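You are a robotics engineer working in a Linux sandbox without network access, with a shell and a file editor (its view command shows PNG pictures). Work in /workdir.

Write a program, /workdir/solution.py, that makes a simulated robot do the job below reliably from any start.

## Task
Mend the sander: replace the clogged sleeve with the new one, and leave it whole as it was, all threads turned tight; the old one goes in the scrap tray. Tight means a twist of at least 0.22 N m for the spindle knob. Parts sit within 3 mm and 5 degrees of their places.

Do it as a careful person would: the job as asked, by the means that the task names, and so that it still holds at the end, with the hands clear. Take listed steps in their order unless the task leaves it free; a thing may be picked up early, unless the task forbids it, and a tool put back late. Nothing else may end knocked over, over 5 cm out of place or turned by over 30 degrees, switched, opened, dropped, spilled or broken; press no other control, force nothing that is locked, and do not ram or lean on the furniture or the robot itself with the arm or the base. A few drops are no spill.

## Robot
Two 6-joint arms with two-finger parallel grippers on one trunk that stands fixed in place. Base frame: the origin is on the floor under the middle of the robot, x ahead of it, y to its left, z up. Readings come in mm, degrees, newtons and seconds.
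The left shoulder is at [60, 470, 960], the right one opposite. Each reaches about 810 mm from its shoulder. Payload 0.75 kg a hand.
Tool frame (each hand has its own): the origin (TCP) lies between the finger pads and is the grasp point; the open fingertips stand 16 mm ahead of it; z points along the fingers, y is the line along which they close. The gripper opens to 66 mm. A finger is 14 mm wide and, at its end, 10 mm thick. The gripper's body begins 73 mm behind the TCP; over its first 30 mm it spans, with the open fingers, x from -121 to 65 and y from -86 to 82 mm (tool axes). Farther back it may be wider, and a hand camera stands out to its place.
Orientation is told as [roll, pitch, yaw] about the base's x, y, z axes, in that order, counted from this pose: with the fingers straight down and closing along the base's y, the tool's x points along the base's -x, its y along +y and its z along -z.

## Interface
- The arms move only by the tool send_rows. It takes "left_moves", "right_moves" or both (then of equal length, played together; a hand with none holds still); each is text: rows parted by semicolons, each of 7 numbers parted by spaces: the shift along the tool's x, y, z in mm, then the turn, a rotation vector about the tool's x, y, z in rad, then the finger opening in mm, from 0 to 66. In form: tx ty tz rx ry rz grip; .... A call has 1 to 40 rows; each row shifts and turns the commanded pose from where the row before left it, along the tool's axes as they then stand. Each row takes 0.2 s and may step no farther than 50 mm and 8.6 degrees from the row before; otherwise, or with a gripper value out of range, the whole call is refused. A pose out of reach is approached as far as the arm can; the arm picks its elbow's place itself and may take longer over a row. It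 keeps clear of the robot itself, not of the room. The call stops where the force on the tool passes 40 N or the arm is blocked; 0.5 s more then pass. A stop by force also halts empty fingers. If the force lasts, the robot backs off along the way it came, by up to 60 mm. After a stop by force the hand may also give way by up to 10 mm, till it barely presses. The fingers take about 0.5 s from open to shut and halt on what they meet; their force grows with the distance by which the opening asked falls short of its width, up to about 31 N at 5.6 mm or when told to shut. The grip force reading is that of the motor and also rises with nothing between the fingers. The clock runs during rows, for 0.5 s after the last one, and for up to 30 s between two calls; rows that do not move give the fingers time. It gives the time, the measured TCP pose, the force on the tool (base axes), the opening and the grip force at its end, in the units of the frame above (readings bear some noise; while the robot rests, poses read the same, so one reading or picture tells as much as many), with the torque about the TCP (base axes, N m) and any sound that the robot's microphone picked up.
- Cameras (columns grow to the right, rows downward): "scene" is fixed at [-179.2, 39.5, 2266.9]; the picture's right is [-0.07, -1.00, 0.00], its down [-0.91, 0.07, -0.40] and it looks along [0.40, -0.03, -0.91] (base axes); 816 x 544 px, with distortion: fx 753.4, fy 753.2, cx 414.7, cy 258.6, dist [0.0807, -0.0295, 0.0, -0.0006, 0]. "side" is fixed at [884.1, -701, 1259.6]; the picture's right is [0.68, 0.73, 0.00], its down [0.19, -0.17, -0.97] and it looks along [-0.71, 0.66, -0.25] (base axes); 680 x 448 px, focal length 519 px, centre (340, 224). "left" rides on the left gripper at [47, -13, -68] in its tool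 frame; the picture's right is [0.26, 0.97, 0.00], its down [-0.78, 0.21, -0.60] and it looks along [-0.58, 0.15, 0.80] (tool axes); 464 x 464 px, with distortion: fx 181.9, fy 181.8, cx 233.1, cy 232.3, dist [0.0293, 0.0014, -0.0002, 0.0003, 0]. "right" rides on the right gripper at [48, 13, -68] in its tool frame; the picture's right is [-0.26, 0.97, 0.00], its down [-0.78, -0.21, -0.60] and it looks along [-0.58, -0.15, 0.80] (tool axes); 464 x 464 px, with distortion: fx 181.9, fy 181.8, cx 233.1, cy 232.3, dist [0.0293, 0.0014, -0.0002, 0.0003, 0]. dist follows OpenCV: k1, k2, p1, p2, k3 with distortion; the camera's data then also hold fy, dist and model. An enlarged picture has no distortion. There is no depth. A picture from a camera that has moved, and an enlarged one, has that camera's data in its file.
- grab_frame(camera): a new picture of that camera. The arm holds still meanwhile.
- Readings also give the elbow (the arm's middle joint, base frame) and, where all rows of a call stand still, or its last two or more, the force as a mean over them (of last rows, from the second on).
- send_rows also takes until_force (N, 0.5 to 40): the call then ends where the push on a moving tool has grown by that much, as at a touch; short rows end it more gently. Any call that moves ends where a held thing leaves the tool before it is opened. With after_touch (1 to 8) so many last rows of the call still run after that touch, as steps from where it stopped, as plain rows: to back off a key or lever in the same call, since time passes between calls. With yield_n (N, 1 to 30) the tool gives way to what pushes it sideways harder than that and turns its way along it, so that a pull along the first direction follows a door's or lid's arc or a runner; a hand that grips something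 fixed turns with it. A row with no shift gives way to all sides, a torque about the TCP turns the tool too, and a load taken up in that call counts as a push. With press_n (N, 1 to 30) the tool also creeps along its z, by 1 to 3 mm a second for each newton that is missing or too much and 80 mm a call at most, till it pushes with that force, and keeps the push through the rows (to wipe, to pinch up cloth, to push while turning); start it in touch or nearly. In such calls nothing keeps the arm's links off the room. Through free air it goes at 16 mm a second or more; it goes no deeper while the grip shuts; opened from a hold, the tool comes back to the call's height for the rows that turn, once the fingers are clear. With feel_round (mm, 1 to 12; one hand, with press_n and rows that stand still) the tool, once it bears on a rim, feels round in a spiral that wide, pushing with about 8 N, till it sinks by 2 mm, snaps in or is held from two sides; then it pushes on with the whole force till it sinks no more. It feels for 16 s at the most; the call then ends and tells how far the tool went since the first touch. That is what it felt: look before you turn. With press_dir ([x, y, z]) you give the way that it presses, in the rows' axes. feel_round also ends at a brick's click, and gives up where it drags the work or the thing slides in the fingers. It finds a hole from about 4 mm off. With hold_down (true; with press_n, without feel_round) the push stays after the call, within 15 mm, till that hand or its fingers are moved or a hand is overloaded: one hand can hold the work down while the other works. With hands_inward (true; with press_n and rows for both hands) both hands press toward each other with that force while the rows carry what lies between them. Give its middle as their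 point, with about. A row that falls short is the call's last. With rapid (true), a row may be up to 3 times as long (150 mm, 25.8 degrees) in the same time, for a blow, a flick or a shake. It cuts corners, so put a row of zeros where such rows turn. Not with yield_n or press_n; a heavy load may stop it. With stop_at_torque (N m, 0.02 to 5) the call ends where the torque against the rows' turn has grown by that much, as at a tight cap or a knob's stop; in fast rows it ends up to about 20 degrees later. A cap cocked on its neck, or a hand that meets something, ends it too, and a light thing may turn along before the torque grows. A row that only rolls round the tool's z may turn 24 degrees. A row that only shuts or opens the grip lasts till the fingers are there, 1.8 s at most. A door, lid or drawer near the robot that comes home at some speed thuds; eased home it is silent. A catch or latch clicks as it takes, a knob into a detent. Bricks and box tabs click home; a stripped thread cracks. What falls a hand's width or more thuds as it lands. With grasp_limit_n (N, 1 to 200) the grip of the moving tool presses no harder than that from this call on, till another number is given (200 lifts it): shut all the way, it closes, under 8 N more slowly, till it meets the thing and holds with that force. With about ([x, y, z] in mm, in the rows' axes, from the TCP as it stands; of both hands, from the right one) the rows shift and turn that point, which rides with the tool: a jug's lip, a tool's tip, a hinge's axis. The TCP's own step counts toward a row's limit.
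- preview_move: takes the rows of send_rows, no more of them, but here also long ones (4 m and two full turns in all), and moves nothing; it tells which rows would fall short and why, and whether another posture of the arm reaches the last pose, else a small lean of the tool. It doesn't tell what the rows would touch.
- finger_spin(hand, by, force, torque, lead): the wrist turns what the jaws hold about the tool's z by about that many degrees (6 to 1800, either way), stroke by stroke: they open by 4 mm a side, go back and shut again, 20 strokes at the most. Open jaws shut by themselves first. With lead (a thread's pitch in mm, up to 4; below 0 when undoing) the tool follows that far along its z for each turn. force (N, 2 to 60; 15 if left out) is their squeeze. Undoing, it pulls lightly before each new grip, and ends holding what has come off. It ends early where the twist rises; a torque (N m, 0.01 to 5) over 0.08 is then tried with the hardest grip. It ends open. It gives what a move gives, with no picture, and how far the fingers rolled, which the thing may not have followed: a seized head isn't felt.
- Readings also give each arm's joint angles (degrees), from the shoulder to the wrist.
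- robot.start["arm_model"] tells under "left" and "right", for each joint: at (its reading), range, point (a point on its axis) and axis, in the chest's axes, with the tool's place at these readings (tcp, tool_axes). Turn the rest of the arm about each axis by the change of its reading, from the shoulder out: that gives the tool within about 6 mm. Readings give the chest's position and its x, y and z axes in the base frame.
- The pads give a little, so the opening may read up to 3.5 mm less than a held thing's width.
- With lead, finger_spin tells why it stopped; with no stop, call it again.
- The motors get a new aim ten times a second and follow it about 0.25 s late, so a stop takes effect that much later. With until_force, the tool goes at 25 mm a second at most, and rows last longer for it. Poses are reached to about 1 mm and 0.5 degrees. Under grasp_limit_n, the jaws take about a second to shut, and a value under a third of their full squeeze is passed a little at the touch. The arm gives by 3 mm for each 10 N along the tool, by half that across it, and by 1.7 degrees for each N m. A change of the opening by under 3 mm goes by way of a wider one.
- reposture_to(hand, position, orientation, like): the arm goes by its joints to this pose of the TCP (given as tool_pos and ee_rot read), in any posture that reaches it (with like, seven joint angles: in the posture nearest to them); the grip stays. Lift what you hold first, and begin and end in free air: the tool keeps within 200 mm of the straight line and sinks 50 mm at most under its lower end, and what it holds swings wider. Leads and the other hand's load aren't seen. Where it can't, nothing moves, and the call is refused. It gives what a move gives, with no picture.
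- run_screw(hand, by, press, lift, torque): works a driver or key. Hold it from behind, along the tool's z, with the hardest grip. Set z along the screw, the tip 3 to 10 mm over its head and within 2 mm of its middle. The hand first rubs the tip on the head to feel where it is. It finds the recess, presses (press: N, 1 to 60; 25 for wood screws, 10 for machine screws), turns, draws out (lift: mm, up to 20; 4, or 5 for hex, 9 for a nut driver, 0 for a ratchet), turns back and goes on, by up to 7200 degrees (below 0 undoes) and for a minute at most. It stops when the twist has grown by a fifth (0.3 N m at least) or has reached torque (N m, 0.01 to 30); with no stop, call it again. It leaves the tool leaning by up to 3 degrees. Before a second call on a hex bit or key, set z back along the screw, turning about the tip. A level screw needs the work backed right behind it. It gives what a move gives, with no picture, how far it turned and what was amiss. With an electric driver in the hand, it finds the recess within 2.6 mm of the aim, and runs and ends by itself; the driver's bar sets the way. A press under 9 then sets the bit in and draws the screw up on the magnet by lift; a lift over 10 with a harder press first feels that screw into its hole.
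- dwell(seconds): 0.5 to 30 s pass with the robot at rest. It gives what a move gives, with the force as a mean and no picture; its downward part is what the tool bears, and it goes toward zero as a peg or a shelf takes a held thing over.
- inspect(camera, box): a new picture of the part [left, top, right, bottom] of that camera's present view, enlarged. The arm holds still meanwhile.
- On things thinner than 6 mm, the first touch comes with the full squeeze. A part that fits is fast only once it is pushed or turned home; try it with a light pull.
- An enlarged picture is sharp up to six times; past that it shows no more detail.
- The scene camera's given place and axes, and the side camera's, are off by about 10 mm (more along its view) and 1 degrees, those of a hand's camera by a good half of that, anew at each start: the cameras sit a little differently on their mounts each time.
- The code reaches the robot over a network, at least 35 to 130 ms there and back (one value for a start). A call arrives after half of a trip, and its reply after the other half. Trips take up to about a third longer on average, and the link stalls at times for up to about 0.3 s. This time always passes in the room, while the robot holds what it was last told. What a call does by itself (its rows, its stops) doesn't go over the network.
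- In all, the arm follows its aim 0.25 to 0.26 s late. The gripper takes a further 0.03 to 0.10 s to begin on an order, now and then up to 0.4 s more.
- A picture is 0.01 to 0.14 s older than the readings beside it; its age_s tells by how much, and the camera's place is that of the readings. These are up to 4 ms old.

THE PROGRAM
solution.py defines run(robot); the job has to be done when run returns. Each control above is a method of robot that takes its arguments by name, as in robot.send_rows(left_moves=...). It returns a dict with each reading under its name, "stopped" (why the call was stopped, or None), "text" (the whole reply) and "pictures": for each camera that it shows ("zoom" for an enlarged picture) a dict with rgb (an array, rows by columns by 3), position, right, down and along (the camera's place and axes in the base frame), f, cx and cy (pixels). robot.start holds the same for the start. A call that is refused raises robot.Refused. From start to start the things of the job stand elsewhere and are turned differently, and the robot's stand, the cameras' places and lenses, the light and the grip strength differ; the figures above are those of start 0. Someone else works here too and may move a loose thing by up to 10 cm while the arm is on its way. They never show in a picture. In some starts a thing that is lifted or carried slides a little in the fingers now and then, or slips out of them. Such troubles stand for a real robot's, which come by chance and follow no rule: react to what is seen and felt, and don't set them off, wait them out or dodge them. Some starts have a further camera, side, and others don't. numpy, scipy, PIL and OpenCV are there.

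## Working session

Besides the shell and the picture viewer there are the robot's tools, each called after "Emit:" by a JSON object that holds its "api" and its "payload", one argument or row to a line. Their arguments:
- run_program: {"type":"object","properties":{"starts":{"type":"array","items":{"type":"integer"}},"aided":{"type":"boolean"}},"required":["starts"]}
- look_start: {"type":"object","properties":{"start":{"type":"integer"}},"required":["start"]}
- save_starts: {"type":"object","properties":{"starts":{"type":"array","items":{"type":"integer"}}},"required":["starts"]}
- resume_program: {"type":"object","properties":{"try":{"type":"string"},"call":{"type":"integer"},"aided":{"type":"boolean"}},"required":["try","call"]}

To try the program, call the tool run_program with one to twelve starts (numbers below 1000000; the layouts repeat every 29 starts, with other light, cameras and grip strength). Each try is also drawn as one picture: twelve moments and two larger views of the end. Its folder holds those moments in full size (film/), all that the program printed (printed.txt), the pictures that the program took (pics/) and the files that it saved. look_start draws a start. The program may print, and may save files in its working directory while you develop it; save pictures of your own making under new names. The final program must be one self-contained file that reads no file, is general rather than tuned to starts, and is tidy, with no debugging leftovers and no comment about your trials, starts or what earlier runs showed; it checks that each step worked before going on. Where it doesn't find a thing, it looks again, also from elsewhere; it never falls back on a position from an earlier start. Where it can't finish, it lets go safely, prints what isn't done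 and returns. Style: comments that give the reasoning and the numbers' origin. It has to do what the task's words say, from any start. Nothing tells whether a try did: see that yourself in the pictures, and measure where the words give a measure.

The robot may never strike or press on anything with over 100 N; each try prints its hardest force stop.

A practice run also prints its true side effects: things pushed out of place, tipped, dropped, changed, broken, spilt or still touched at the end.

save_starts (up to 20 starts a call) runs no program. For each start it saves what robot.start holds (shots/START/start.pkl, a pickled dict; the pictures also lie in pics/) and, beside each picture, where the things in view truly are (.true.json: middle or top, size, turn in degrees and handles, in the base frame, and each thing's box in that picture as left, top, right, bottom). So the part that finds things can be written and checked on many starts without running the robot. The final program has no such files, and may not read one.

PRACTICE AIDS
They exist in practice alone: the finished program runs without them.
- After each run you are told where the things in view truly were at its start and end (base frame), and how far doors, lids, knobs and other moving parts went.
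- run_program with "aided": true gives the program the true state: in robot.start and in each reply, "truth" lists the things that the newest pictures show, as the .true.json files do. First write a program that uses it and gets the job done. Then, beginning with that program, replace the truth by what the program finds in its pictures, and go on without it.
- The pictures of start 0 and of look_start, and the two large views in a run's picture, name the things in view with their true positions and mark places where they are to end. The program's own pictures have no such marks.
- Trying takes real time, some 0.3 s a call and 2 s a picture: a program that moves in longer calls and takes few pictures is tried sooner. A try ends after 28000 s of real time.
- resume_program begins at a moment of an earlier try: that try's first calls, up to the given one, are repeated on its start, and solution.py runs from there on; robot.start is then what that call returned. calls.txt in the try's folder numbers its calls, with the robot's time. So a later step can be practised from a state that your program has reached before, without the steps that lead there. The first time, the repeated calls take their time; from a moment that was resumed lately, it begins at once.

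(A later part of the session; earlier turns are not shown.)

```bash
        arm.grip(part.opening)
        arm.held = arm.grasp = None
        arm.settle(shifted(start, UP * 2), (2.5, 8, 3), tries=3)
        self.rise(arm, start, self.headroom(part, start) + 20, upward(start))

    def hover(self, arm, place, height):
        """Brings the held part over a place and checks the grasp. Gives the hand's heading."""
        cost, towards = self.best_heading(arm, arm.held, arm.footing, place)
        self.travel(arm, self.carry_pose(arm.footing, place + UP * height, towards))
        self.watch(arm, arm.held)
        return towards

    def put_down(self, arm, place, doubt):
        """Stands the held part on a surface whose height is known to within doubt."""
        part = arm.held
        towards = self.hover(arm, place, doubt + HOVER)
        arm.settle(self.carry_pose(arm.footing, place + UP * (doubt + 6), towards), (2, 3, 1.5))
        for push in (7, 12):
            if self.lower(arm, place[2] - doubt, towards, place, push=push) < place[2] + doubt + 1.5:
                self.release(arm)
                return self.watch(arm, part)
        raise Mishap("the %s found no footing" % part.name)

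    def scrap(self, arm):
        """Far from the sander the arm may be centimetres off, and someone may have moved the tray,
        so the hand's own camera has the last word on where its middle is."""
        tray = self.tray
        for _ in range(4):
            self.hover(arm, tray.place, TRAY_HEIGHT + 30)
            tray.pose = fit_tray(arm.look(), arm.camera, self.blockers(arm.camera, []), tray.place)
            if tray.pose is None:
                break
            if norm((tray.place - arm.carried)[:2]) < 15:
                return self.put_down(arm, tray.place, 16)
        raise Mishap("the scrap tray is not under the hand")

    def feel_in(self, arm, entry, towards):
        """Steers the held part's bore onto the spindle. Where it lands on the end instead, it is slid
        about with a light push: first to where the pictures put the middle, then in a spiral round that."""
        free = min(arm.force[2], 3)
        for k in range(24):
            height, load = arm.carried[2], arm.force[2] - free
            if height < entry - 3.5:
                return True
            if k % 4 == 3:
                self.watch(arm, arm.held)
            aside = about_z(1.1 * k) @ [np.clip((k - 9) / 8, 0, 1.5), 0, 0]
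            arm.move(self.carry_pose(arm.footing, aside + UP * (arm.carried[2] - np.clip((6 - load) / 1.5, -3, 2.5)), towards))
        return False

    def thread_on(self, arm):
        """Lowers the held part over the stud or the drum, down to its seat."""
        part = arm.held
        entry, seat = ENTRY[part.shape], SEAT[part.shape] + (THREAD if part.shape is KNOB else 0)
        towards = self.best_heading(arm, part, arm.footing, UP * seat)[1]
        self.travel(arm, self.carry_pose(arm.footing, CLEAR * UP, towards))
        for height, within in ((entry + 11, (1.5, 3, 1)), (entry + 5, (0.8, 2, 1))):
            self.watch(arm, part)
            arm.settle(self.carry_pose(arm.footing, height * UP, towards), within, arm.footing[:3, 3])
        self.watch(arm, part)
        if not self.feel_in(arm, entry, towards):
            raise Mishap("the %s does not go on" % part.name)
        for push in (7, 11, 15):
            self.lower(arm, seat, towards, stride=8 if part.shape is SLEEVE else 5, push=push)
            self.watch(arm, part)
            if part.place[2] < seat + 1.5:
                self.release(arm)
                part.pose = upright([0, 0, seat], yaw_of(part.pose))
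                return self.watch(arm, part)
        raise Mishap("the %s does not go down" % part.name)

    def whereabouts(self, part):
        """Which of the three kinds of place the part is at, if any."""
        if part is self.at_work.held or part.pose is None:
            return None
        if part.stands and norm(part.place[:2]) < 3 and part.place[2] < SEAT[part.shape] + 2.5 + THREAD * (part.shape is KNOB):
            return SPINDLE
        if self.tray.pose is not None and part.heights.min() < BENCH + 24:
            if abs(apply(inv(self.tray.pose), part.middle)[:2]).max() < TRAY_WIDTH / 2 - 15:
                return TRAY
        return TABLE if part.stands and norm(part.place - SPOT[part.shape]) < 12 else None

    def next_stop(self, arm, part, goal):
        """The left arm serves the spindle and the right one the tray; all else goes by way of the table.
        The right arm reaches only the sleeves' spot there, which is free while a small part is under way."""
        if arm is self.right:
            return self.tray.place if goal is TRAY else np.array(SPOT[SLEEVE], float)
        return UP * SEAT[part.shape] if goal is SPINDLE and part.stands else np.array(SPOT[part.shape], float)

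    def fetch(self, part, goal):
        """Picks a part up, with the arm on its side of the bench or the one that serves its goal, if that can."""
        if part is self.knob and part.mounted:
            self.unscrew()
        right_first = part.middle[1] < 0 if part.middle[2] < -20 else goal is TRAY and not part.over_spindle
        for arm in (self.right, self.left) if right_first else (self.left, self.right):
            destination = self.next_stop(arm, part, goal)
            if self.plan(arm, part, destination)[0] < IMPOSSIBLE:
                self.call_up(arm)
                return self.pick(arm, part, destination)
        raise Trouble("neither arm can take the %s" % part.name)

    def carry(self, part, goal):
        """Takes a part one leg of its way."""
        if goal is TRAY and self.tray.pose is None:
            self.find_tray()
        if part is not self.at_work.held:
            self.fetch(part, goal)
        arm = self.at_work
        destination, usual = self.next_stop(arm, part, goal), arm.up[2] > 0.99 and arm.footing[0, 2] < 0
        if destination[2] < -20:
            self.scrap(arm)
        elif norm(destination[:2]) > 0:
            self.put_down(arm, destination, 1 if usual else 8)
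        elif usual and self.best_heading(arm, part, arm.footing, destination)[0] < IMPOSSIBLE:
            self.thread_on(arm)
        else:
            self.put_down(arm, np.array(SPOT[part.shape], float), 8)

    def let_go(self, arm):
        """Sets the held part down by touch alone: down the spindle if it is on it, else on the table."""
        part = arm.held
        part.pose = arm.tool @ arm.grasp
        if part.over_spindle and part.place[2] < ENTRY[part.shape] - 3:
            self.lower(arm, SEAT[part.shape], heading(arm.tool[:3, 1]) - np.pi / 2)
        else:
            place = self.next_stop(arm, part, TABLE)
            towards = self.best_heading(arm, part, arm.footing, place)[1]
            self.rise(arm, arm.tool, 40)
            self.travel(arm, self.carry_pose(arm.footing, place + 40 * UP, towards))
            self.lower(arm, -10, towards, place)
        self.release(arm)

    def recover(self, part):
        """After a mishap: draws back, and finds out whether the part is still held or where it is."""
        arm = self.at_work
        if arm.held:
            arm.grip(0, SQUEEZE[part.shape])
            part.pose = arm.tool @ arm.grasp
            if arm.gap < 2 * part.shape.radius - 8:
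                arm.held = arm.grasp = None
            elif not part.over_spindle or part.place[2] > ENTRY[part.shape] - 3:
                self.rise(arm, arm.tool, 20)
                if self.check_grasp(arm, arm.look(part.corners(20))):
                    return
        if arm.held:
            self.let_go(arm)
        elif arm.gap > 8 and arm.opening < part.opening - 3:
            arm.grip(part.opening)
        self.rise(arm, arm.tool, np.clip(CLEAR + 20 - apply(arm.tool, TIP)[2], 10, 110), upward(arm.tool))
        arm.grip(WIDE)
        self.search(arm, part)

    def persist(self, part, act, done):
        """Repeats an act on a part till it is seen to be done, taking stock after each mishap."""
        upset = False
        for _ in range(10):
            try:
                if upset:
                    self.recover(part)
                upset, part.mounted = False, self.whereabouts(part) is SPINDLE
                if done():
                    return
                act()
            except Mishap as mishap:
                print("Trying again:", mishap)
                upset = True
        raise Trouble("too many mishaps with the %s" % part.name)

    def bring(self, part, goal):
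        self.persist(part, lambda: self.carry(part, goal), lambda: self.whereabouts(part) is goal)

    # ------------------------------------------------------------ the knob

    def knob_pose(self, roll):
        """The tool over the knob, as upright as the arm reaches, with the TCP in the star's middle."""
        arm, place = self.left, UP * (self.knob.place[2] + 12)
        return arm.reachable(pose(place, hand_axes(arm.towards(place), 0))) @ upright([0, 0, 0], rad(roll))

    def reach_for_knob(self):
        arm, knob = self.left, self.knob
        self.call_up(arm)
        towards = arm.towards([0, 0, 0])
        self.travel(arm, hand_pose(UP * (knob.place[2] + 42), hand_axes(towards, 18)))
        arm.grip(56)
        self.watch(arm, knob)
        arm.settle(hand_pose(UP * (knob.place[2] + 18), hand_axes(towards, 12)), (2, 3, 2))
        self.watch(arm, knob)
        arm.settle(self.knob_pose(0), (1.5, 3, 1.5))
        self.watch(arm, knob)

    def take_knob(self, roll):
        """Rolls the open hand to about this angle, so that the fingers meet the star's least width, and grips."""
        arm = self.left
        roll += (deg(arm.towards([0, 0, 0]) - yaw_of(self.knob.pose)) - roll + 18) % 36 - 18
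        arm.roll(deg(arm.joints_for(self.knob_pose(roll))[5] - arm.joints[5]))
        arm.settle(self.knob_pose(roll), (1.5, 3, 2), np.zeros(3), 4)
        arm.grip(0, SQUEEZE[KNOB])
        if not 33 < arm.gap < 41:
            raise Mishap("the fingers did not close on the knob")

    def stroke(self, degrees, **options):
        turned = self.left.roll(degrees, **options)
        self.knob.pose = upright(self.knob.place + UP * -PITCH * turned / 360, yaw_of(self.knob.pose) - rad(turned))
        return turned

    def free_knob(self):
        """Opens the fingers and measures the knob's height over its seat."""
        self.left.grip(54)
        self.watch(self.left, self.knob)
        return self.knob.place[2] - SEAT[KNOB]

    def leave_knob(self):
        arm = self.left
        arm.roll(-deg(arm.joints[5]))
        arm.settle(hand_pose(UP * (self.knob.place[2] + 36), hand_axes(arm.towards([0, 0, 0]), 18)))

    def unscrew(self):
        """Turns the knob back till it has stopped rising for two strokes: it then lies loose on the stud."""
        self.reach_for_knob()
        heights = []
        while len(heights) < 3 or heights[-1] - heights[-3] > 0.7 or heights[-1] < THREAD - 1.5:
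            if len(heights) > 16:
                raise Trouble("the knob does not come loose")
            self.take_knob(144)
            self.stroke(-288)
            heights.append(self.free_knob())
        self.leave_knob()

    def wrench(self, drag):
        """Turns the seated knob on in small steps. Gives the twist reached, less the wrist's own drag."""
        arm = self.left
        for _ in range(30):
            self.stroke(2)
            if -arm.twist - drag > TWIST or arm.joints[5] > rad(168):
                break
        return -arm.twist - drag

    def screw_down(self):
        arm = self.left
        self.bring(self.knob, SPINDLE)
        self.reach_for_knob()
        height, drags, twist = self.knob.place[2] - SEAT[KNOB], [0.05], 0
        for _ in range(16):
            self.take_knob(-144)
            if height > THREAD - 1.5:
                arm.move(shifted(arm.tool, -5 * UP))
            self.stroke(280, stride=18 if height > 1.8 else 6, stop_at_torque=0.25 if height > 1.8 else 0.15)
            if arm.stopped:
                twist = self.wrench(np.median(drags))
            else:
                drags.append(-arm.twist)
            height = self.free_knob()
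            if twist > TWIST:
                break
        self.leave_knob()
        if twist < TWIST or height > 1.2:
            raise Trouble("the knob stands %.1f mm over its seat with a twist of %.2f N m" % (height, twist))
        self.twist = twist

    def tighten(self):
        self.persist(self.knob, self.screw_down, lambda: self.twist >= TWIST)
E
python - <<'E'
s=open('/workdir/src/z_dev.py').read()
s=s.replace('''"n=%d %s" % (n, f1(s.tray)))''','''"n=%d %s" % (n, f1(s.tray.place)))''')
s=s.replace('''"%s cost %.1f heading %.0f (%.0f) tilt %d" % (arm.hand, o[0], deg(o[1]), deg(arm.towards(p.place)), o[2]))''','''"%s cost %.1f" % (arm.hand, o[0]) + ("" if o[1] is None else " q%s local %.0f up%s" % (f1(deg(arm.joints_for(p.pose @ inv(o[1]))), 0), deg(np.arctan2(-o[1][0, 2], -o[1][2, 2])), f1(o[2], 2))))''')
s=s.replace("None if o is None else f1(o)","None if o is None else f1(o[:3, 3])")
s=s.replace('"pick put_down thread_on unscrew tighten recover rest"','"pick put_down thread_on unscrew tighten recover let_go"')
s=s.replace("_RING = []",'''_sc = scan; _SCANS = []
def scan(v, c, sh, b, g):
    n = len(_FITS); o = _sc(v, c, sh, b, g); best = max(_FITS[n:], key=lambda f: f["out"][1] ** 2 * f["out"][2] ** .5)["out"]; del _FITS[n:]
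    _SCANS.append(dict(call=_ST["calls"], pic=v.pic, camera=c, shape=sh.name, blockers=[(getattr(h, "name", None) or h.gap, p) for h, p in b], guesses=g, truth=dict(_ST["truth"])))
    T("scan", len(g), f1(np.mean([x[:3, 3] for x in g], 0), 0), "%.2f/%d" % best[1:], f1((c @ best[0])[:3, 3], 0), "l%.0f" % lean(c @ best[0]), len(o)); return o
_RING = []''')
s=s.replace('''    for f in _FITS:
        if "rgb"''','''    for f in _FITS + _SCANS:
        if "rgb"''').replace('''    for f in _FITS: f["pic"].pop("rgb", None)''','''    for f in _FITS + _SCANS: f["pic"].pop("rgb", None)
    pickle.dump(_SCANS, open("scans.pkl", "wb"))''')
s=s.replace("SLEEVE=SLEEVE, WASHER","SCRAP_TRAY=SCRAP_TRAY, SLEEVE=SLEEVE, WASHER")
open('/workdir/src/z_dev.py','w').write(s)
open('/workdir/src/m1.py','w').write('''def run(robot):
    robot=Spy(robot);job=Job(robot)
    def look(): job.survey();job.find_tray();job.search(job.right,job.new);job.call_up(job.right)
    steps=[('look',look),('pk',lambda:job.bring(job.knob,TABLE)),('pc',lambda:job.bring(job.collar,TABLE)),('pw',lambda:job.bring(job.washer,TABLE)),('ps',lambda:job.bring(job.old,TRAY)),
      ('bs',lambda:job.bring(job.new,SPINDLE)),('bw',lambda:job.bring(job.washer,SPINDLE)),('bc',lambda:job.bring(job.collar,SPINDLE)),('tight',job.tighten),('end',lambda:job.rest(job.left))]
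    try:
        for n,f in steps:
            T("CHECKPOINT",n);f()
        print('done %.2f'%job.twist)
    except Exception as e: T(_tb.format_exc());print(n,repr(e))
    finish()
''')
E
cat t4.py; cat dev.py
```

```text
# offline plan check on the layouts
from dev import *
for f in ('c_arm','d_job'): exec(open(f'/workdir/src/{f}.py').read())
class R: pass
for i in range(29):
    s,T=load(i);r=R();r.start=s;j=Job(r);S=T['spindle sander'];W=upright([*S['centre'][:2],966],rad(S['yaw']+90));j.left.sander=j.right.sander=W
    j.new.pose=pose(apply(inv(W),T['new sleeve']['centre'])-38*UP);j.tray=apply(inv(W),T['tray']['top']);out=[];t=time.time()
    def P(arm,p,d):
        c,h,t=j.plan(arm,p,np.array(d,float));g=inv(j.grip_pose(p,h,t))@p.pose;c2,h2=j.best_heading(arm,p,g,np.array(d,float));out.append('%4.0f/%d %+3.0f%+3.0f'%(c,t,deg(h-arm.towards(p.place)),deg(h2-arm.towards(np.array(d)))));p.pose=pose(d);p.mounted=False
    for p in (j.knob,j.collar,j.washer,j.old): P(j.left,p,SPOT[p.shape])
    P(j.right,j.old,j.tray);P(j.right,j.new,SPOT[SLEEVE])
    for p in (j.new,j.washer,j.collar,j.knob): P(j.left,p,UP*SEAT[p.shape])
    print('%2d'%i,'|'.join(out[:1]+out[3:]))
print(time.time()-t)
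import sys,glob,time
from util import *
for f in ('a_geom','b_vision'): exec(open(f'/workdir/src/{f}.py').read())
np.set_printoptions(suppress=True,linewidth=170,precision=2)
def draw(o,placed,k=1,col=(0,255,0),im=None):
    v=o.view
    if im is None: im=cv2.resize(v.rgb.astype(np.uint8),None,fx=k,fy=k,interpolation=cv2.INTER_CUBIC)
    e=o.visible(placed)
    for a in v.pixels(apply(placed,e[:,:3])): cv2.circle(im,tuple(np.round(((a+.5)*k-.5)*8).astype(int).tolist()),8,col,-1,cv2.LINE_AA,3)
    return im
def fkq(q,h='left'):
    q=rad(q);s=-1 if h=='left' else 1
    R=about_z(s*q[0])@about_y(q[1]);p=np.array([60,-s*470,960.])+R@[59.55,0,300]
    R=R@about_y(q[3]);p=p+R@[0,0,300];R=R@about_z(s*q[4])@about_y(q[5])@about_z(s*q[6])
    return pose(p+R@[0,0,199.7],R)
def log(r): return pickle.load(open(f'/workdir/runs/{r}/log.pkl','rb'))
```

```bash
cd /workdir && ls && wc -l src/*.py && cat build.py && cat src/a_geom.py
```

```text
ba.py
build.py
dev.py
fing.py
fing2.py
fing3.py
fing4.py
fm.pkl
fv.py
kin.py
loc0.py
pics
poses5.pkl
rob.py
runs
shots
show.py
solution.py
src
src_022
st.py
start0
t1.py
t2.py
t3.py
t4.py
tt.sh
util.py
v
vis0.py
vis1.py
   107 src/a_geom.py
   488 src/b_vision.py
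   239 src/c_arm.py
   677 src/d_job.py
    24 src/e1.py
    30 src/e10.py
    21 src/e11.py
    13 src/e2.py
    10 src/e3.py
    12 src/e4.py
    15 src/e5.py
    24 src/e6.py
     8 src/e7.py
    21 src/e8.py
    22 src/e9.py
    16 src/exp_2.py
    64 src/exp_base.py
   152 src/exp_vis.py
    11 src/m1.py
    25 src/x1.py
    18 src/x2.py
   121 src/z_dev.py
  2118 total
import sys,pickle,base64,glob
# build.py main [run checkpoint]
src=''.join(open(f).read() for f in sorted(glob.glob('src/[a-e]_*.py')))
if sys.argv[1]!='final':
    src+=open('src/z_dev.py').read()
    if len(sys.argv)>2:
        run=glob.glob('runs/'+sys.argv[2]+'*')[0];c,b=pickle.load(open(run+'/ck.pkl','rb'))[sys.argv[3]];src+='RESUME=%r\n'%((sys.argv[3],c,base64.b64encode(b).decode()),);print('resume',run,'call',c)
    src+=open(f'src/{sys.argv[1]}.py').read()
open('solution.py','w').write(src);compile(src,'s','exec')
import copy

import cv2
import numpy as np
from scipy.ndimage import gaussian_filter1d
from scipy.optimize import least_squares
from scipy.spatial.transform import Rotation

inv, norm = np.linalg.inv, np.linalg.norm
rad, deg = np.radians, np.degrees
UP = np.array([0.0, 0.0, 1.0])


class Trouble(Exception):
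    """A step could not be done or could not be confirmed."""


class Mishap(Trouble):
    """A trouble after which it is worth looking around and trying again."""


# ---------------------------------------------------------------- poses (4 x 4, mm)

def turn(vector):
    return Rotation.from_rotvec(vector).as_matrix()


def turn_of(matrix):
    return Rotation.from_matrix(matrix[:3, :3]).as_rotvec()


def pose(place=(0, 0, 0), axes=np.eye(3)):
    out = np.eye(4)
    out[:3, :3], out[:3, 3] = axes, place
    return out


def step(x):
    """The pose of a shift x[:3] and a rotation vector x[3:]."""
    return pose(x[:3], turn(x[3:]))


def step_of(matrix):
    return np.r_[matrix[:3, 3], turn_of(matrix)]


def apply(matrix, points):
    return np.asarray(points, float) @ matrix[:3, :3].T + matrix[:3, 3]


def shifted(matrix, by):
    return pose(by) @ matrix


def about_y(angle):
    return turn([0, angle, 0])


def about_z(angle):
    return turn([0, 0, angle])


def heading(vector):
    return np.arctan2(vector[1], vector[0])


def upright(place, yaw=0.0):
    return pose(place, about_z(yaw))


def yaw_of(matrix):
    return heading(matrix[:3, 0])


def lean(matrix):
    """Degrees between a pose's z and the vertical."""
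    return deg(np.arccos(np.clip(matrix[2, 2], -1, 1)))


def unit(vector):
    return vector / max(norm(vector), 1e-9)


def swing(start, end):
    """The least turn that takes one unit vector into another."""
    axis = np.cross(start, end) + [1e-9, 0, 0]  # opposite vectors leave the axis free
    return turn(unit(axis) * np.arctan2(norm(axis), np.dot(start, end)))


def rows(*columns):
    return np.stack(np.broadcast_arrays(*columns), 1).astype(float)


def cage(radius, low, high):
    """Points on the two rims of a cylinder."""
    a = np.arange(16) * np.pi / 8
    return np.vstack([rows(radius * np.cos(a), radius * np.sin(a), z) for z in (low, high)])


def lattice(*spans):
    """All combinations of the given values, one to a row."""
    return np.stack(np.meshgrid(*spans, indexing="ij"), -1).reshape(-1, len(spans)).astype(float)


def span(half, stride):
    count = int(np.ceil(half / stride))
    return np.arange(-count, count + 1) * stride
```

```bash
cd /workdir && cat src/b_vision.py
```

```text
# ---------------------------------------------------------------- shapes

class Shape:
    """A thing that stands along its own z. Solids (radius, from, to) hide what is behind them;
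    rims (radius, height, slack) and walls (radius, from, to, slack) are the edges it shows.
    Slack is how far, in mm, an edge may lie from the model. Rests are the tilts at which it can lie
    on a level surface, each with the headings (degrees) that look different enough to be tried."""

    def __init__(self, name, height, solids, rims=(), walls=(), rests=((0, [0]),)):
        self.name, self.height, self.solids, self.rims, self.walls = name, height, solids, rims, walls
        self.radius = max(solid[0] for solid in solids)
        self.hull = np.vstack([cage(*solid) for solid in solids])
        # The star comes to rest on two lobes, which lie 36 degrees to either side of its -x.
        self.rests = [pose(axes=about_z(rad(towards))) @ inv(self.footing(about_y(rad(tilt)) @ UP))
                      for tilt, headings in rests for towards in headings]

    def footing(self, up):
        """With this direction of the shape pointing up: the level frame under its middle that it stands on."""
        middle = UP * self.height / 2
        return pose(middle + up * ((self.hull - middle) @ up).min(), swing(UP, up))

    def edges(self, eye):
        """Rows of point, tangent and slack, as seen from this place in the shape's frame."""
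        out = [np.zeros((0, 7))]
        for radius, z, slack in self.rims:
            a = np.linspace(0, 2 * np.pi, int(14 + 1.6 * radius), endpoint=False)
            out.append(rows(radius * np.cos(a), radius * np.sin(a), z, -np.sin(a), np.cos(a), 0, slack))
        for radius, low, high, slack in self.walls:
            z = np.linspace(low + 1.5, high - 1.5, int(3 + (high - low) / 4))
            graze = np.arccos(min(1.0, radius / max(norm(eye[:2]), 1e-6)))
            for a in heading(eye) + np.array([-graze, graze]):
                out.append(rows(radius * np.cos(a), radius * np.sin(a), z, 0, 0, 1, slack))
        return self.unhidden(np.vstack(out), eye)

    def unhidden(self, edges, eye):
        return edges[~self.hides(edges[:, :3], eye)]

    def hides(self, points, eye, margin=-0.1):
        """Which points lie behind a solid, its radius grown by the margin. The ends are drawn in a little,
        which spares the edges that lie on them."""
        hidden = np.zeros(len(points), bool)
        way = eye - points
        rise = np.where(abs(way[:, 2]) < 1e-6, 1e-6, way[:, 2])
        nearest = -(points[:, :2] * way[:, :2]).sum(1) / ((way[:, :2] ** 2).sum(1) + 1e-9)
        for radius, low, high in self.solids:
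            inset = 0.1 if margin < 0 else 1.0
            a, b = (low + inset - points[:, 2]) / rise, (high - inset - points[:, 2]) / rise
            first, last = np.maximum(np.minimum(a, b), 0), np.minimum(np.maximum(a, b), 1)
            at = np.clip(nearest, first, last)[:, None]
            hidden |= (first < last) & (norm(points[:, :2] + at * way[:, :2], axis=1) < radius + margin)
        return hidden

    def distance(self, points):
        """How near these points come to the shape, or to what it stands on."""
        across = norm(points[:, :2], axis=1)
        return min(np.hypot(np.maximum(across - radius, 0), np.maximum(points[:, 2] - high, 0)).min()
                   for radius, _, high in self.solids)


class Star(Shape):
    """The knob: five lobes, one of them along its x, over a round hub. Being black, the star shows
    its outline only: those edges of either face whose sight lines miss the other face."""
    MEAN, LOBE, LOW, HIGH = 17.03, 2.71, 8.7, 19.45

    def edges(self, eye):
        a = np.linspace(0, 2 * np.pi, 90, endpoint=False)
        flat = (self.MEAN + self.LOBE * np.cos(5 * a))[:, None] * np.c_[np.cos(a), np.sin(a)]
        along = np.roll(flat, -1, 0) - np.roll(flat, 1, 0)
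        along /= norm(along, axis=1, keepdims=True)
        facing = ((eye[:2] - flat) * np.c_[along[:, 1], -along[:, 0]]).sum(1) > 0
        out = [super().edges(eye)]
        for z, other in ((self.LOW, self.HIGH), (self.HIGH, self.LOW)):
            beyond = (eye[2] - z) * (other - z) > 0  # the other face is the nearer one
            there = flat + (eye[:2] - flat) * (other - z) / (eye[2] - z + 1e-6)
            clear = norm(there, axis=1) > self.MEAN + self.LOBE * np.cos(5 * np.arctan2(there[:, 1], there[:, 0]))
            out.append(rows(*flat.T, z, *along.T, 0, 0.2)[clear & (facing == beyond)])
        return np.vstack(out)


class Table(Shape):
    """The sander's square table, its red ring, and the drum and stud that stand on it."""
    HALF = 99.7

    def edges(self, eye):
        t, h = np.linspace(-0.92, 0.92, 24) * self.HALF, self.HALF
        sides = [rows(s * h, t, 0, 0, 1, 0, 0.8) for s in (-1, 1)] + [rows(t, s * h, 0, 1, 0, 0, 0.8) for s in (-1, 1)]
        return np.vstack([super().edges(eye), self.unhidden(np.vstack(sides), eye)])

    def hides(self, points, eye, margin=-0.1):
        crossing = points[:, :2] + (eye[:2] - points[:, :2]) * points[:, 2:] / (points[:, 2:] - eye[2] + 1e-9)
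        under = (points[:, 2] < -15) & (abs(crossing).max(1, initial=0) < self.HALF)
        return under | super().hides(points, eye, margin)


class Tray(Shape):
    """The scrap tray, from the middle of its floor. Only its four walls are in a hand's way."""

    def distance(self, points):
        across = abs(points[:, :2]).max(1) - TRAY_WIDTH / 2
        return np.hypot(across, np.maximum(points[:, 2] - self.height, 0)).min()


RING, DRUM_TOP, STUD_TOP, BENCH = 41.95, 76, 114, -78
TRAY_WIDTH, TRAY_HEIGHT, TRAY_FLOOR = 130, 30, 4
SCRAP_TRAY = Tray("tray", TRAY_HEIGHT - TRAY_FLOOR, [(TRAY_WIDTH / 2, -TRAY_FLOOR, -2)])
SANDER = Table("sander", 114, [(25, 0, 72), (23, 72, 76), (3.86, 76, 114)],
               [(RING, 0, 0.1), (25, 0, 0.3), (23, 76, 0.6)], [(25, 0, 72, 0.15), (3.86, 77, 113, 0.15)])
SLEEVE = Shape("sleeve", 76, [(27.7, 0, 76)], [(27.7, 0, 0.5), (25.25, 0, 0.1), (27.7, 76, 0.1), (25.25, 76, 0.1)],
               [(27.7, 0, 76, 0.15)], [(0, [0]), (90, range(0, 180, 9))])
WASHER = Shape("washer", 9, [(28, 0, 9)], [(28, 0, 0.15), (28, 9, 0.1), (4.5, 0, 0.1), (4.5, 9, 0.1)], [(28, 0, 9, 0.1)])
COLLAR = Shape("collar", 14, [(10.95, 0, 14)], [(10.95, 0, 0.1), (10.95, 14, 0.1), (4.5, 0, 0.1), (4.5, 14, 0.1)],
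               [(10.95, 0, 14, 0.1)], [(0, [0]), (90, range(0, 180, 18))])
KNOB = Star("knob", 20, [(9, 0, 8), (19.75, 8, 19.5)], [(9, 0, 0.3), (4.5, 0, 0.3), (4.55, 19.6, 0.2)], [(9, 0, 8, 0.2)],
            [(0, range(0, 72, 18)), (180, range(0, 72, 18)), (43, range(0, 360, 20)), (90, range(0, 360, 20))])
KNOB_BULK = Shape("knob", 20, [(11, 0, 8), (21, 8, 24)])  # where its turn and height are not known

FINGER_X = 3.4


class Fingers:
    """The two fingers in the tool frame: wedges that widen from a 10 mm wide tip, 16 mm ahead of
    the TCP. Corner points are (x, y outward of the pad, z), measured from their outlines."""
    TIP_OUT, TIP_NEAR, TIP_FAR = (5.13, 1.05, 16), (5.13, 0.05, 16), (-5.13, 0.05, 16)
    BACK_OUT, BACK_FAR = (12.67, 20.34, -25), (-19.9, 4.06, -25)

    radius = 40

    def __init__(self, gap):
        self.gap = gap

    def edges(self, eye=None):
        """Tangents run so that the edge's normal in the picture points away from the finger."""
        out = []
        for side in (-1, 1):
            for a, b, way, at in ((self.TIP_OUT, self.BACK_OUT, 1, np.linspace(0.08, 1, 24)),
                                  (self.TIP_NEAR, self.TIP_FAR, -1, np.linspace(0.2, 0.8, 8)),
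                                  (self.TIP_FAR, self.BACK_FAR, -1, np.linspace(0.08, 1, 24))):
                a, b = [np.array([x + FINGER_X, side * (self.gap / 2 + y), z]) for x, y, z in (a, b)]
                out.append(rows(*(a + np.outer(at, b - a)).T, *(side * way * (b - a) / norm(b - a)), 0.1))
        return np.vstack(out)

    def hides(self, points, eye, margin):
        hidden = np.zeros(len(points), bool)
        for side in (-1, 1):
            corner = np.array([FINGER_X, side * self.gap / 2, 16])
            faces = np.array([[0, 0, 1], [0, -side, 0], [0, side, 0.47], [1, 0, 0.18], [-1, 0, 0.36]])
            limits = np.array([margin, -0.3, 1.1 + margin, 5.2 + margin, 5.2 + margin])
            start, end = (points - corner) @ faces.T - limits, (eye - corner) @ faces.T - limits
            cross = start / np.where(start == end, 1e-9, start - end)
            first = np.where(start > 0, np.where(end > 0, 2, cross), 0).max(1)
            last = np.where((end > 0) & (start <= 0), cross, 1).min(1)
            hidden |= first < last
        return hidden


# ---------------------------------------------------------------- pictures

RED, GREEN = 0, 1
CELL = 35


def sample(image, at):
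    flat = np.asarray(at, np.float32).reshape(-1, 2)
    out = np.zeros((len(flat),) + image.shape[2:], np.float32)
    for k in range(0, len(flat), 30000):  # remap takes no more than 32767 columns
        part = flat[None, k:k + 30000]
        out[k:k + 30000] = cv2.remap(image, part, None, cv2.INTER_LINEAR, borderMode=cv2.BORDER_REPLICATE)[0]
    return out.reshape(at.shape[:-1] + image.shape[2:])


class View:
    """A picture with its lens. Points are in the camera's frame: right, down, along."""

    def __init__(self, picture):
        self.rgb = picture["rgb"].astype(np.float32)
        self.size = np.array(self.rgb.shape[1::-1])
        self.focal = np.array([picture["f"], picture.get("fy", picture["f"])])
        self.centre = np.array([picture["cx"], picture["cy"]]) - 0.5
        self.dist = np.array(picture.get("dist", np.zeros(5)), float)
        axes = np.array([picture["right"], picture["down"], picture["along"]]).T
        self.told = pose(picture["position"], Rotation.from_matrix(axes).as_matrix())
        self.tone = 16 * np.sqrt(self.rgb + 4)  # gives edges in the shade the weight of lit ones
        self.cached_field = None

    def shrunk(self, factor):
        """The same picture with fewer pixels, for searching in long strides."""
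        if factor < 1.2:
            return self
        small = copy.copy(self)
        small.size = np.round(self.size / factor).astype(int)
        small.rgb, small.tone = [cv2.resize(image, tuple(small.size.tolist()), interpolation=cv2.INTER_AREA)
                                 for image in (self.rgb, self.tone)]
        scale = small.size / self.size
        small.focal, small.centre, small.cached_field = self.focal * scale, (self.centre + 0.5) * scale - 0.5, None
        return small

    def pixels(self, points):
        x, y = np.moveaxis(points[..., :2] / np.maximum(points[..., 2:], 1e-3), -1, 0)
        k1, k2, p1, p2, k3 = self.dist
        r = np.minimum(x * x + y * y, 6)
        bent = [x * k + 2 * p1 * x * y + p2 * (r + 2 * x * x), y * k + p1 * (r + 2 * y * y) + 2 * p2 * x * y]
        return np.clip(np.stack(bent, -1) * self.focal + self.centre, -1e4, 1e4)

    def rays(self, pixels):
        pixels = np.asarray(pixels, float)
        ray = np.concatenate([(pixels - self.centre) / self.focal, np.ones(pixels.shape[:-1] + (1,))], -1)
        for _ in range(8):
            ray[..., :2] += (pixels - self.pixels(ray)) / self.focal
        return ray

    def inside(self, pixels, margin=3):
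        return ((pixels > margin) & (pixels < self.size - 1 - margin)).all(-1)

    def sees(self, points, blockers, margin):
        """Which points are in the picture and not behind one of these (shape, pose in the camera's frame)."""
        seen = (points[:, 2] > 15) & self.inside(self.pixels(points))
        for shape, at in blockers:
            seen &= ~shape.hides(apply(inv(at), points), inv(at)[:3, 3], margin)
        return seen

    def project(self, placed, edges):
        """Pixels and unit normals of edges that belong to a thing at this pose."""
        at = self.pixels(apply(placed, edges[:, :3]))
        along = self.pixels(apply(placed, edges[:, :3] + 0.1 * edges[:, 3:6])) - at
        along /= norm(along, axis=1, keepdims=True) + 1e-9
        return at, np.c_[along[:, 1], -along[:, 0]]

    def tint(self, channel):
        """How far one colour stands over the other two, whatever the brightness."""
        own, total = self.rgb[..., channel], self.rgb.sum(2)
        return cv2.GaussianBlur(255 * (1.5 * own - total / 2) / (total + 30), (0, 0), 0.7)

    def shows(self, channel):
        """Where one colour leads both others clearly. Wood is reddish too, but far more green than blue."""
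        rgb = cv2.GaussianBlur(self.rgb, (0, 0), 0.8)
        others = np.delete(rgb, channel, 2)
        lead = rgb[..., channel] - others.max(2) - (np.ptp(others, axis=2) if channel == RED else 0)
        return lead > (0.10 if channel == RED else 0.025) * (rgb.sum(2) + 30)

    def blobs(self, channel):
        """The outlines of the patches in which one colour stands out, the largest first."""
        mask = cv2.morphologyEx(self.shows(channel).astype(np.uint8), cv2.MORPH_OPEN, np.ones((3, 3), np.uint8))
        found = [c for c in cv2.findContours(mask, cv2.RETR_EXTERNAL, cv2.CHAIN_APPROX_NONE)[0] if cv2.contourArea(c) > 40]
        return [c[:, 0].astype(np.float32) for c in sorted(found, key=cv2.contourArea, reverse=True)]

    def on_plane(self, camera, pixels, height):
        """Where the rays of these pixels meet a level plane, the camera having this pose."""
        way = self.rays(pixels) @ camera[:3, :3].T
        return camera[:3, 3] + way * (height - camera[2, 3]) / np.minimum(way[..., 2:], -0.05)

    def field(self):
        """The direction of the edge at each pixel (as cosine and sine of twice its angle), near 1 in
        length for any clear edge, so that a faint one counts as much as a strong one."""
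        if self.cached_field is None:
            image = cv2.GaussianBlur(self.tone, (0, 0), 0.8)
            gx, gy = cv2.Sobel(image, -1, 1, 0) / 8, cv2.Sobel(image, -1, 0, 1) / 8
            xx, yy, xy = [cv2.GaussianBlur(g.mean(2), (0, 0), 0.8) for g in (gx * gx, gy * gy, gx * gy)]
            self.cached_field = cv2.GaussianBlur(np.dstack([xx - yy, 2 * xy]) / (xx + yy + 3)[..., None], (0, 0), 1.3)
        return self.cached_field

    def find_edges(self, at, normals, reach, image=None):
        """Along each normal, the offset and strength of the best edge within reach. With an image of
        one channel, only edges that rise along the normal count."""
        offsets = np.arange(-reach - 3, reach + 3.01, 0.5)
        line = at[:, None] + offsets[:, None] * normals[:, None]
        beside = (normals[:, ::-1] * [1, -1])[:, None]
        profile = sum(sample(self.tone if image is None else image, line + k * beside) for k in (-1.5, 0, 1.5)) / 3
        slope = 2 * gaussian_filter1d(profile, 1.4, axis=1, order=1)
        slope = (np.sqrt((slope ** 2).mean(2)) if image is None else slope)[:, 4:-4]
        offsets = offsets[5:-5]
        before, here, after = slope[:, :-2], slope[:, 1:-1], slope[:, 2:]
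        merit = np.where((here >= before) & (here > after), np.sqrt(np.maximum(here, 0)), 0)
        best = (merit * np.exp(-0.5 * (offsets / reach) ** 2)).argmax(1)
        a, b, c, found = [x[np.arange(len(best)), best] for x in (before, here, after, merit)]
        return offsets[best] + 0.25 * (a - c) / np.minimum(a - 2 * b + c, -1e-6) * (found > 0), found ** 2


class Outline:
    """The edges that a thing shows to a camera. Its pieces are (shape, pose in the thing's frame);
    the things that may stand in the way are (shape, pose in the camera's frame)."""

    def __init__(self, view, pieces, blockers=()):
        self.view, self.pieces, self.blockers = view, pieces, list(blockers)

    def visible(self, placed):
        eye, out = inv(placed)[:3, 3], []
        for shape, at in self.pieces:
            edges = shape.edges(apply(inv(at), eye))
            play = 0 if shape is self.pieces[0][0] else 0.35  # the later pieces sit loosely on the first
            edges = np.c_[apply(at, edges[:, :3]), edges[:, 3:6] @ at[:3, :3].T, np.maximum(edges[:, 6], play)]
            for other, there in self.pieces:
                if other is not shape:
                    edges = edges[~other.hides(apply(inv(there), edges[:, :3]), apply(inv(there), eye))]
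            out.append(edges)
        edges = np.vstack(out)
        return edges[self.view.sees(apply(placed, edges[:, :3]), self.blockers, 0.4)]

    def scores(self, placed, steps):
        """How well the edges agree with the picture after each of these small steps; many edges count
        for somewhat more than few."""
        edges = self.visible(placed)
        if len(edges) < 12:
            return np.zeros(len(steps))
        _, n = self.view.project(placed, edges)
        doubled = np.c_[n[:, 0] ** 2 - n[:, 1] ** 2, 2 * n[:, 0] * n[:, 1]]
        moved = edges[:, :3] @ turn(steps[:, 3:]).transpose(0, 2, 1) + steps[:, None, :3]
        at = self.view.pixels(apply(placed, moved))
        return ((sample(self.view.field(), at) * doubled).sum(2) * self.view.inside(at)).sum(1) / len(edges) ** 0.75

    def matches(self, placed, reach):
        """Pairs the edges with those of the picture. Gives how far they miss at any pose, in units of
        their uncertainty, and how strong the picture's edges are."""
        view, edges = self.view, self.visible(placed)
        if len(edges) < 12:
            return (lambda trial: np.zeros(0)), np.zeros(0)
        at, normals = view.project(placed, edges)
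        offset, strength = view.find_edges(at, normals, reach)
        target = at + offset[:, None] * normals
        sigma = np.hypot(0.35, edges[:, 6] * view.focal[0] / apply(placed, edges[:, :3])[:, 2])
        return (lambda trial: ((view.pixels(apply(trial, edges[:, :3])) - target) * normals).sum(1) / sigma), strength

    def refine(self, placed, expected, spread, reaches=(4, 2.5, 2), closer=None):
        """Pulls the edges onto those of the picture (and of a closer one from the same place), the pose
        being held to the expected one within the spread (mm and rad). Gives the pose, the share of
        edges that were met, and their number."""
        outlines = [self] + ([Outline(closer, self.pieces, self.blockers)] if closer else [])
        for reach in reaches:
            misses, strength = zip(*[outline.matches(placed, reach) for outline in outlines])
            strength = np.concatenate(strength)
            if not len(strength):
                return placed, 0.0, 0

            def miss(trial):
                return np.concatenate([each(trial) for each in misses])

            for _ in range(4):
                r = miss(placed)
                slopes = np.stack([(miss(placed @ step(1e-4 * x)) - r) / 1e-4 for x in np.eye(6)], 1)
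                # Neighbouring points share their errors, so four of them count as one.
                weight = np.clip((strength - 1) / 4, 0, 1) / (1 + (r / (0.6 * reach)) ** 2) ** 2 / 4
                pull = step_of(inv(expected) @ placed) / spread ** 2
                placed = placed @ step(-np.linalg.solve(slopes.T @ (weight[:, None] * slopes) + np.diag(spread ** -2.0),
                                                        slopes.T @ (weight * r) + pull))
            met = (abs(miss(placed)) < 1.8) & (strength > 2)
        return placed, met.mean(), met.sum()

    def fit(self, expected, spread, steps, stride=1.5, leads=4):
        """Refines the few most promising steps from the expected pose and keeps the best. The steps lie
        a stride apart, so they are tried on a picture in which a stride is about three pixels."""
        shape, at = self.pieces[0]
        depth = max(apply(expected @ at, [0, 0, shape.height / 2])[2], 50)
        coarse = Outline(self.view.shrunk(stride * self.view.focal[0] / depth / 3), self.pieces, self.blockers)
        scores, fits = coarse.scores(expected, steps), []
        scaled = steps * [1, 1, 1, *[shape.radius * 2] * 3]
        for lead in range(leads + 1):
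            # Most often nothing has moved, so the step nearest to none is always given a try.
            best = norm(scaled, axis=1).argmin() if lead == 1 else scores.argmax()
            placed = expected @ step(steps[best])
            if coarse.view is not self.view:
                placed = coarse.refine(placed, expected, spread, (2.5, 1.5))[0]
            fits.append(self.refine(placed, expected, spread))
            scores[norm(scaled - scaled[best], axis=1) < 1.5 * stride] = -np.inf
            if fits[-1][1] > 0.9:
                break
        return max(fits, key=lambda fit: fit[1] * np.sqrt(fit[2]))


def find_ring(view, expected, degrees, stride=0.6):
    """Swings and scales the sander's expected pose about the camera till its ring is red inside and
    grey outside. Gives that pose and the step in redness."""
    red, eye = np.clip(view.tint(RED), 15, 60), inv(expected)[:3, 3]
    a = np.linspace(0, 2 * np.pi, 48, endpoint=False)
    circle = RING * np.c_[np.cos(a), np.sin(a), 0 * a]
    circle = circle[~Shape("stack", 0, [(31, 0, 86), (24, 100, 120)]).hides(circle, eye)]
    if len(circle) < 8:
        return expected, 0.0
    swings = turn(rad(lattice(span(degrees, stride), span(degrees, stride), [0])))
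    best = (0.0, expected)
    for scale in 1 + span(degrees / 100, 0.04):
        scaled = pose(scale * expected[:3, 3], expected[:3, :3])
        inner, outer = [view.pixels(apply(scaled, k * circle) @ swings.transpose(0, 2, 1)) for k in (0.95, 1.05)]
        contrast = ((sample(red, inner) - sample(red, outer)) * view.inside(outer)).mean(1)
        if contrast.max() > best[0]:
            best = (contrast.max(), pose(apply(pose(axes=swings[contrast.argmax()]), scaled[:3, 3]), expected[:3, :3]))
    return best[1], best[0]


def find_sander(outline, expected, degrees):
    """The ring fixes the table's middle; all other edges then fix how the table is turned about it."""
    placed, contrast = find_ring(outline.view, expected, degrees + 2)
    if contrast < 8:
        return expected, 0.0, 0
    ring = Outline(outline.view, [(Shape("ring", 0, [(31, 0, 86)], [(RING, 0, 0.1)]), pose())], outline.blockers)
    placed = ring.refine(placed, placed, np.r_[10, 10, 10, rad([0.5, 0.5, 0.1])], (4, 2.5))[0]
    stride = max(0.6, degrees / 8)
    steps = lattice([0], [0], [0], rad(span(degrees, stride)), rad(span(degrees, stride)), rad(span(degrees, 1.5 * stride)))
    return outline.fit(placed, np.r_[5, 5, 5, rad([degrees] * 3) / 2], steps)


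def survey_sander(outline):
    """The sander anywhere in a picture whose camera knows which way is up. Each red patch is tried as
    the ring, whose width gives the distance; the table may be turned any way. Gives its pose or None."""
    view, fits = outline.view, []
    for blob in view.blobs(RED)[:12]:
        centre, radius = cv2.minEnclosingCircle(blob)
        expected = pose(view.rays(centre) * RING * view.focal[0] / radius, view.told[:3, :3].T)
        expected, contrast = find_ring(view, expected, 0.6, 0.15)
        for yaw in rad(span(40, 10)) if contrast > 15 else ():
            turned = expected @ upright([0, 0, 0], yaw)
            grid = lattice(span(0.06, 0.01), rad(span(5, 1)))
            steps = np.c_[grid[:, :1] * inv(turned)[:3, 3], np.zeros((len(grid), 2)), grid[:, 1]]
            fits.append(outline.fit(turned, np.r_[40, 40, 60, rad([1, 1, 10])], steps, leads=1))
    placed, share, count = max(fits, key=lambda fit: fit[1] * fit[2], default=(None, 0, 0))
    return placed if share > 0.6 and count > 120 else None


def find_tray(view, camera):
    """The tray's pose, or None. Cast on the bench and on the plane of the rim, its green
    silhouette gives two shadows; what they share is its footprint, which must be a square of its size."""
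    blobs = view.blobs(GREEN)[:12]
    middles = [view.on_plane(camera, blob.mean(0), BENCH) for blob in blobs]
    for blob, middle in zip(blobs, middles):
        pieces = [other for other, at in zip(blobs, middles) if norm(at - middle) < TRAY_WIDTH]
        for points in (blob, np.vstack(pieces)):
            shadows = [cv2.convexHull(view.on_plane(camera, points, z)[:, :2].astype(np.float32))
                       for z in (BENCH, BENCH + TRAY_HEIGHT)]
            area, footprint = cv2.intersectConvexConvex(*shadows)
            if area > 0.6 * TRAY_WIDTH ** 2:
                centre, sides, angle = cv2.minAreaRect(footprint)
                if all(abs(side - TRAY_WIDTH) < 15 for side in sides) and norm(centre) < 800:
                    return upright([*centre, BENCH + TRAY_FLOOR], rad(angle))
    return None


def fit_tray(view, camera, blockers, around):
    """The tray's pose as a hand above it sees it, or None. Mapped onto the plane of its rim,
    the tray is a green square, which need not be in view as a whole."""
    offsets, reach = span(200, 4), span(96, 4)
    places = around[:2] + lattice(offsets, offsets)
    points = apply(inv(camera), rows(*places.T, BENCH + TRAY_HEIGHT))
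    seen = view.sees(points, blockers, 3)
    green = seen * sample(view.shows(GREEN).astype(np.float32), view.pixels(points))
    fits = []
    for yaw in rad(np.arange(0, 90, 3)):
        square = abs(lattice(reach, reach) @ about_z(yaw)[:2, :2]).max(1) < TRAY_WIDTH / 2
        met, missed = [cv2.filter2D(cells.reshape(len(offsets), -1), -1, square.reshape(len(reach), -1) / square.sum(),
                                    borderType=cv2.BORDER_CONSTANT).ravel() for cells in (green, seen - green)]
        merit = met - missed - norm(places - around[:2], axis=1) / 5000
        fits.append((merit.max(), met[merit.argmax()], missed[merit.argmax()], *places[merit.argmax()], yaw))
    _, met, missed, x, y, yaw = max(fits)
    return upright([x, y, BENCH + TRAY_FLOOR], yaw) if met > 0.2 and missed < 0.25 * met else None


def scan(view, camera, shape, blockers, guesses):
    """Tries a shape in each guessed pose, slid about by half a cell; it looks much the same that far.
    Gives the poses that the picture bears out, the best first."""
    middle = np.mean([guess[:3, 3] for guess in guesses], 0)
    coarse = view.shrunk(view.focal[0] / norm(camera[:3, 3] - middle) / 1.2)
    steps, leads = lattice(*[span(CELL / 2, 2.5)] * 2, *[[0]] * 4), []
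    for guess in guesses:
        scores = Outline(coarse, [(shape, pose(axes=guess[:3, :3]))], blockers).scores(inv(camera) @ pose(guess[:3, 3]), steps)
        leads.append((scores.max(), shifted(guess, steps[scores.argmax(), :3])))
    centre, fits = pose(UP * shape.height / 2), []
    outline = Outline(view, [(shape, inv(centre))], blockers)
    for _, lead in sorted(leads, key=lambda lead: -lead[0])[:8]:
        spread = np.r_[5, 5, 5, rad([6, 6, 12 if shape is KNOB else 0.01])]
        steps = lattice(*[span(3, 1.5)] * 3, *[rad(span(4, 4))] * 2, [0])
        fits.append(outline.fit(inv(camera) @ lead @ centre, spread, steps, leads=1))
    return [camera @ placed @ inv(centre) for placed, share, count in sorted(fits, key=lambda fit: -fit[1] ** 2 * np.sqrt(fit[2]))
            if share > 0.78 and count >= 30]


def find_fingers(view, gap, mount):
    """Where the camera truly sits on the hand, from the dark fingers' outline. Gives that pose and
    the share of the outline that was met."""
    outline, expected = Outline(view, [(Fingers(gap), pose())]), inv(mount)
    edges = outline.visible(expected)
    _, normals = view.project(expected, edges)
    shifts = lattice(*[span(16, 2)] * 3)
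    at = view.pixels(apply(expected, edges[:, :3] + shifts[:, None]))
    aside, grey = normals * view.focal[0] / 70, view.tone.mean(2)
    contrast = np.clip(sample(grey, at + aside) - sample(grey, at - aside), -50, 50).mean(1)
    placed = expected @ pose(shifts[contrast.argmax()])
    placed, share, _ = outline.refine(placed, expected, np.r_[20, 20, 20, rad([0.3] * 3)], (6, 4, 2.5, 2))
    return inv(placed), share
```

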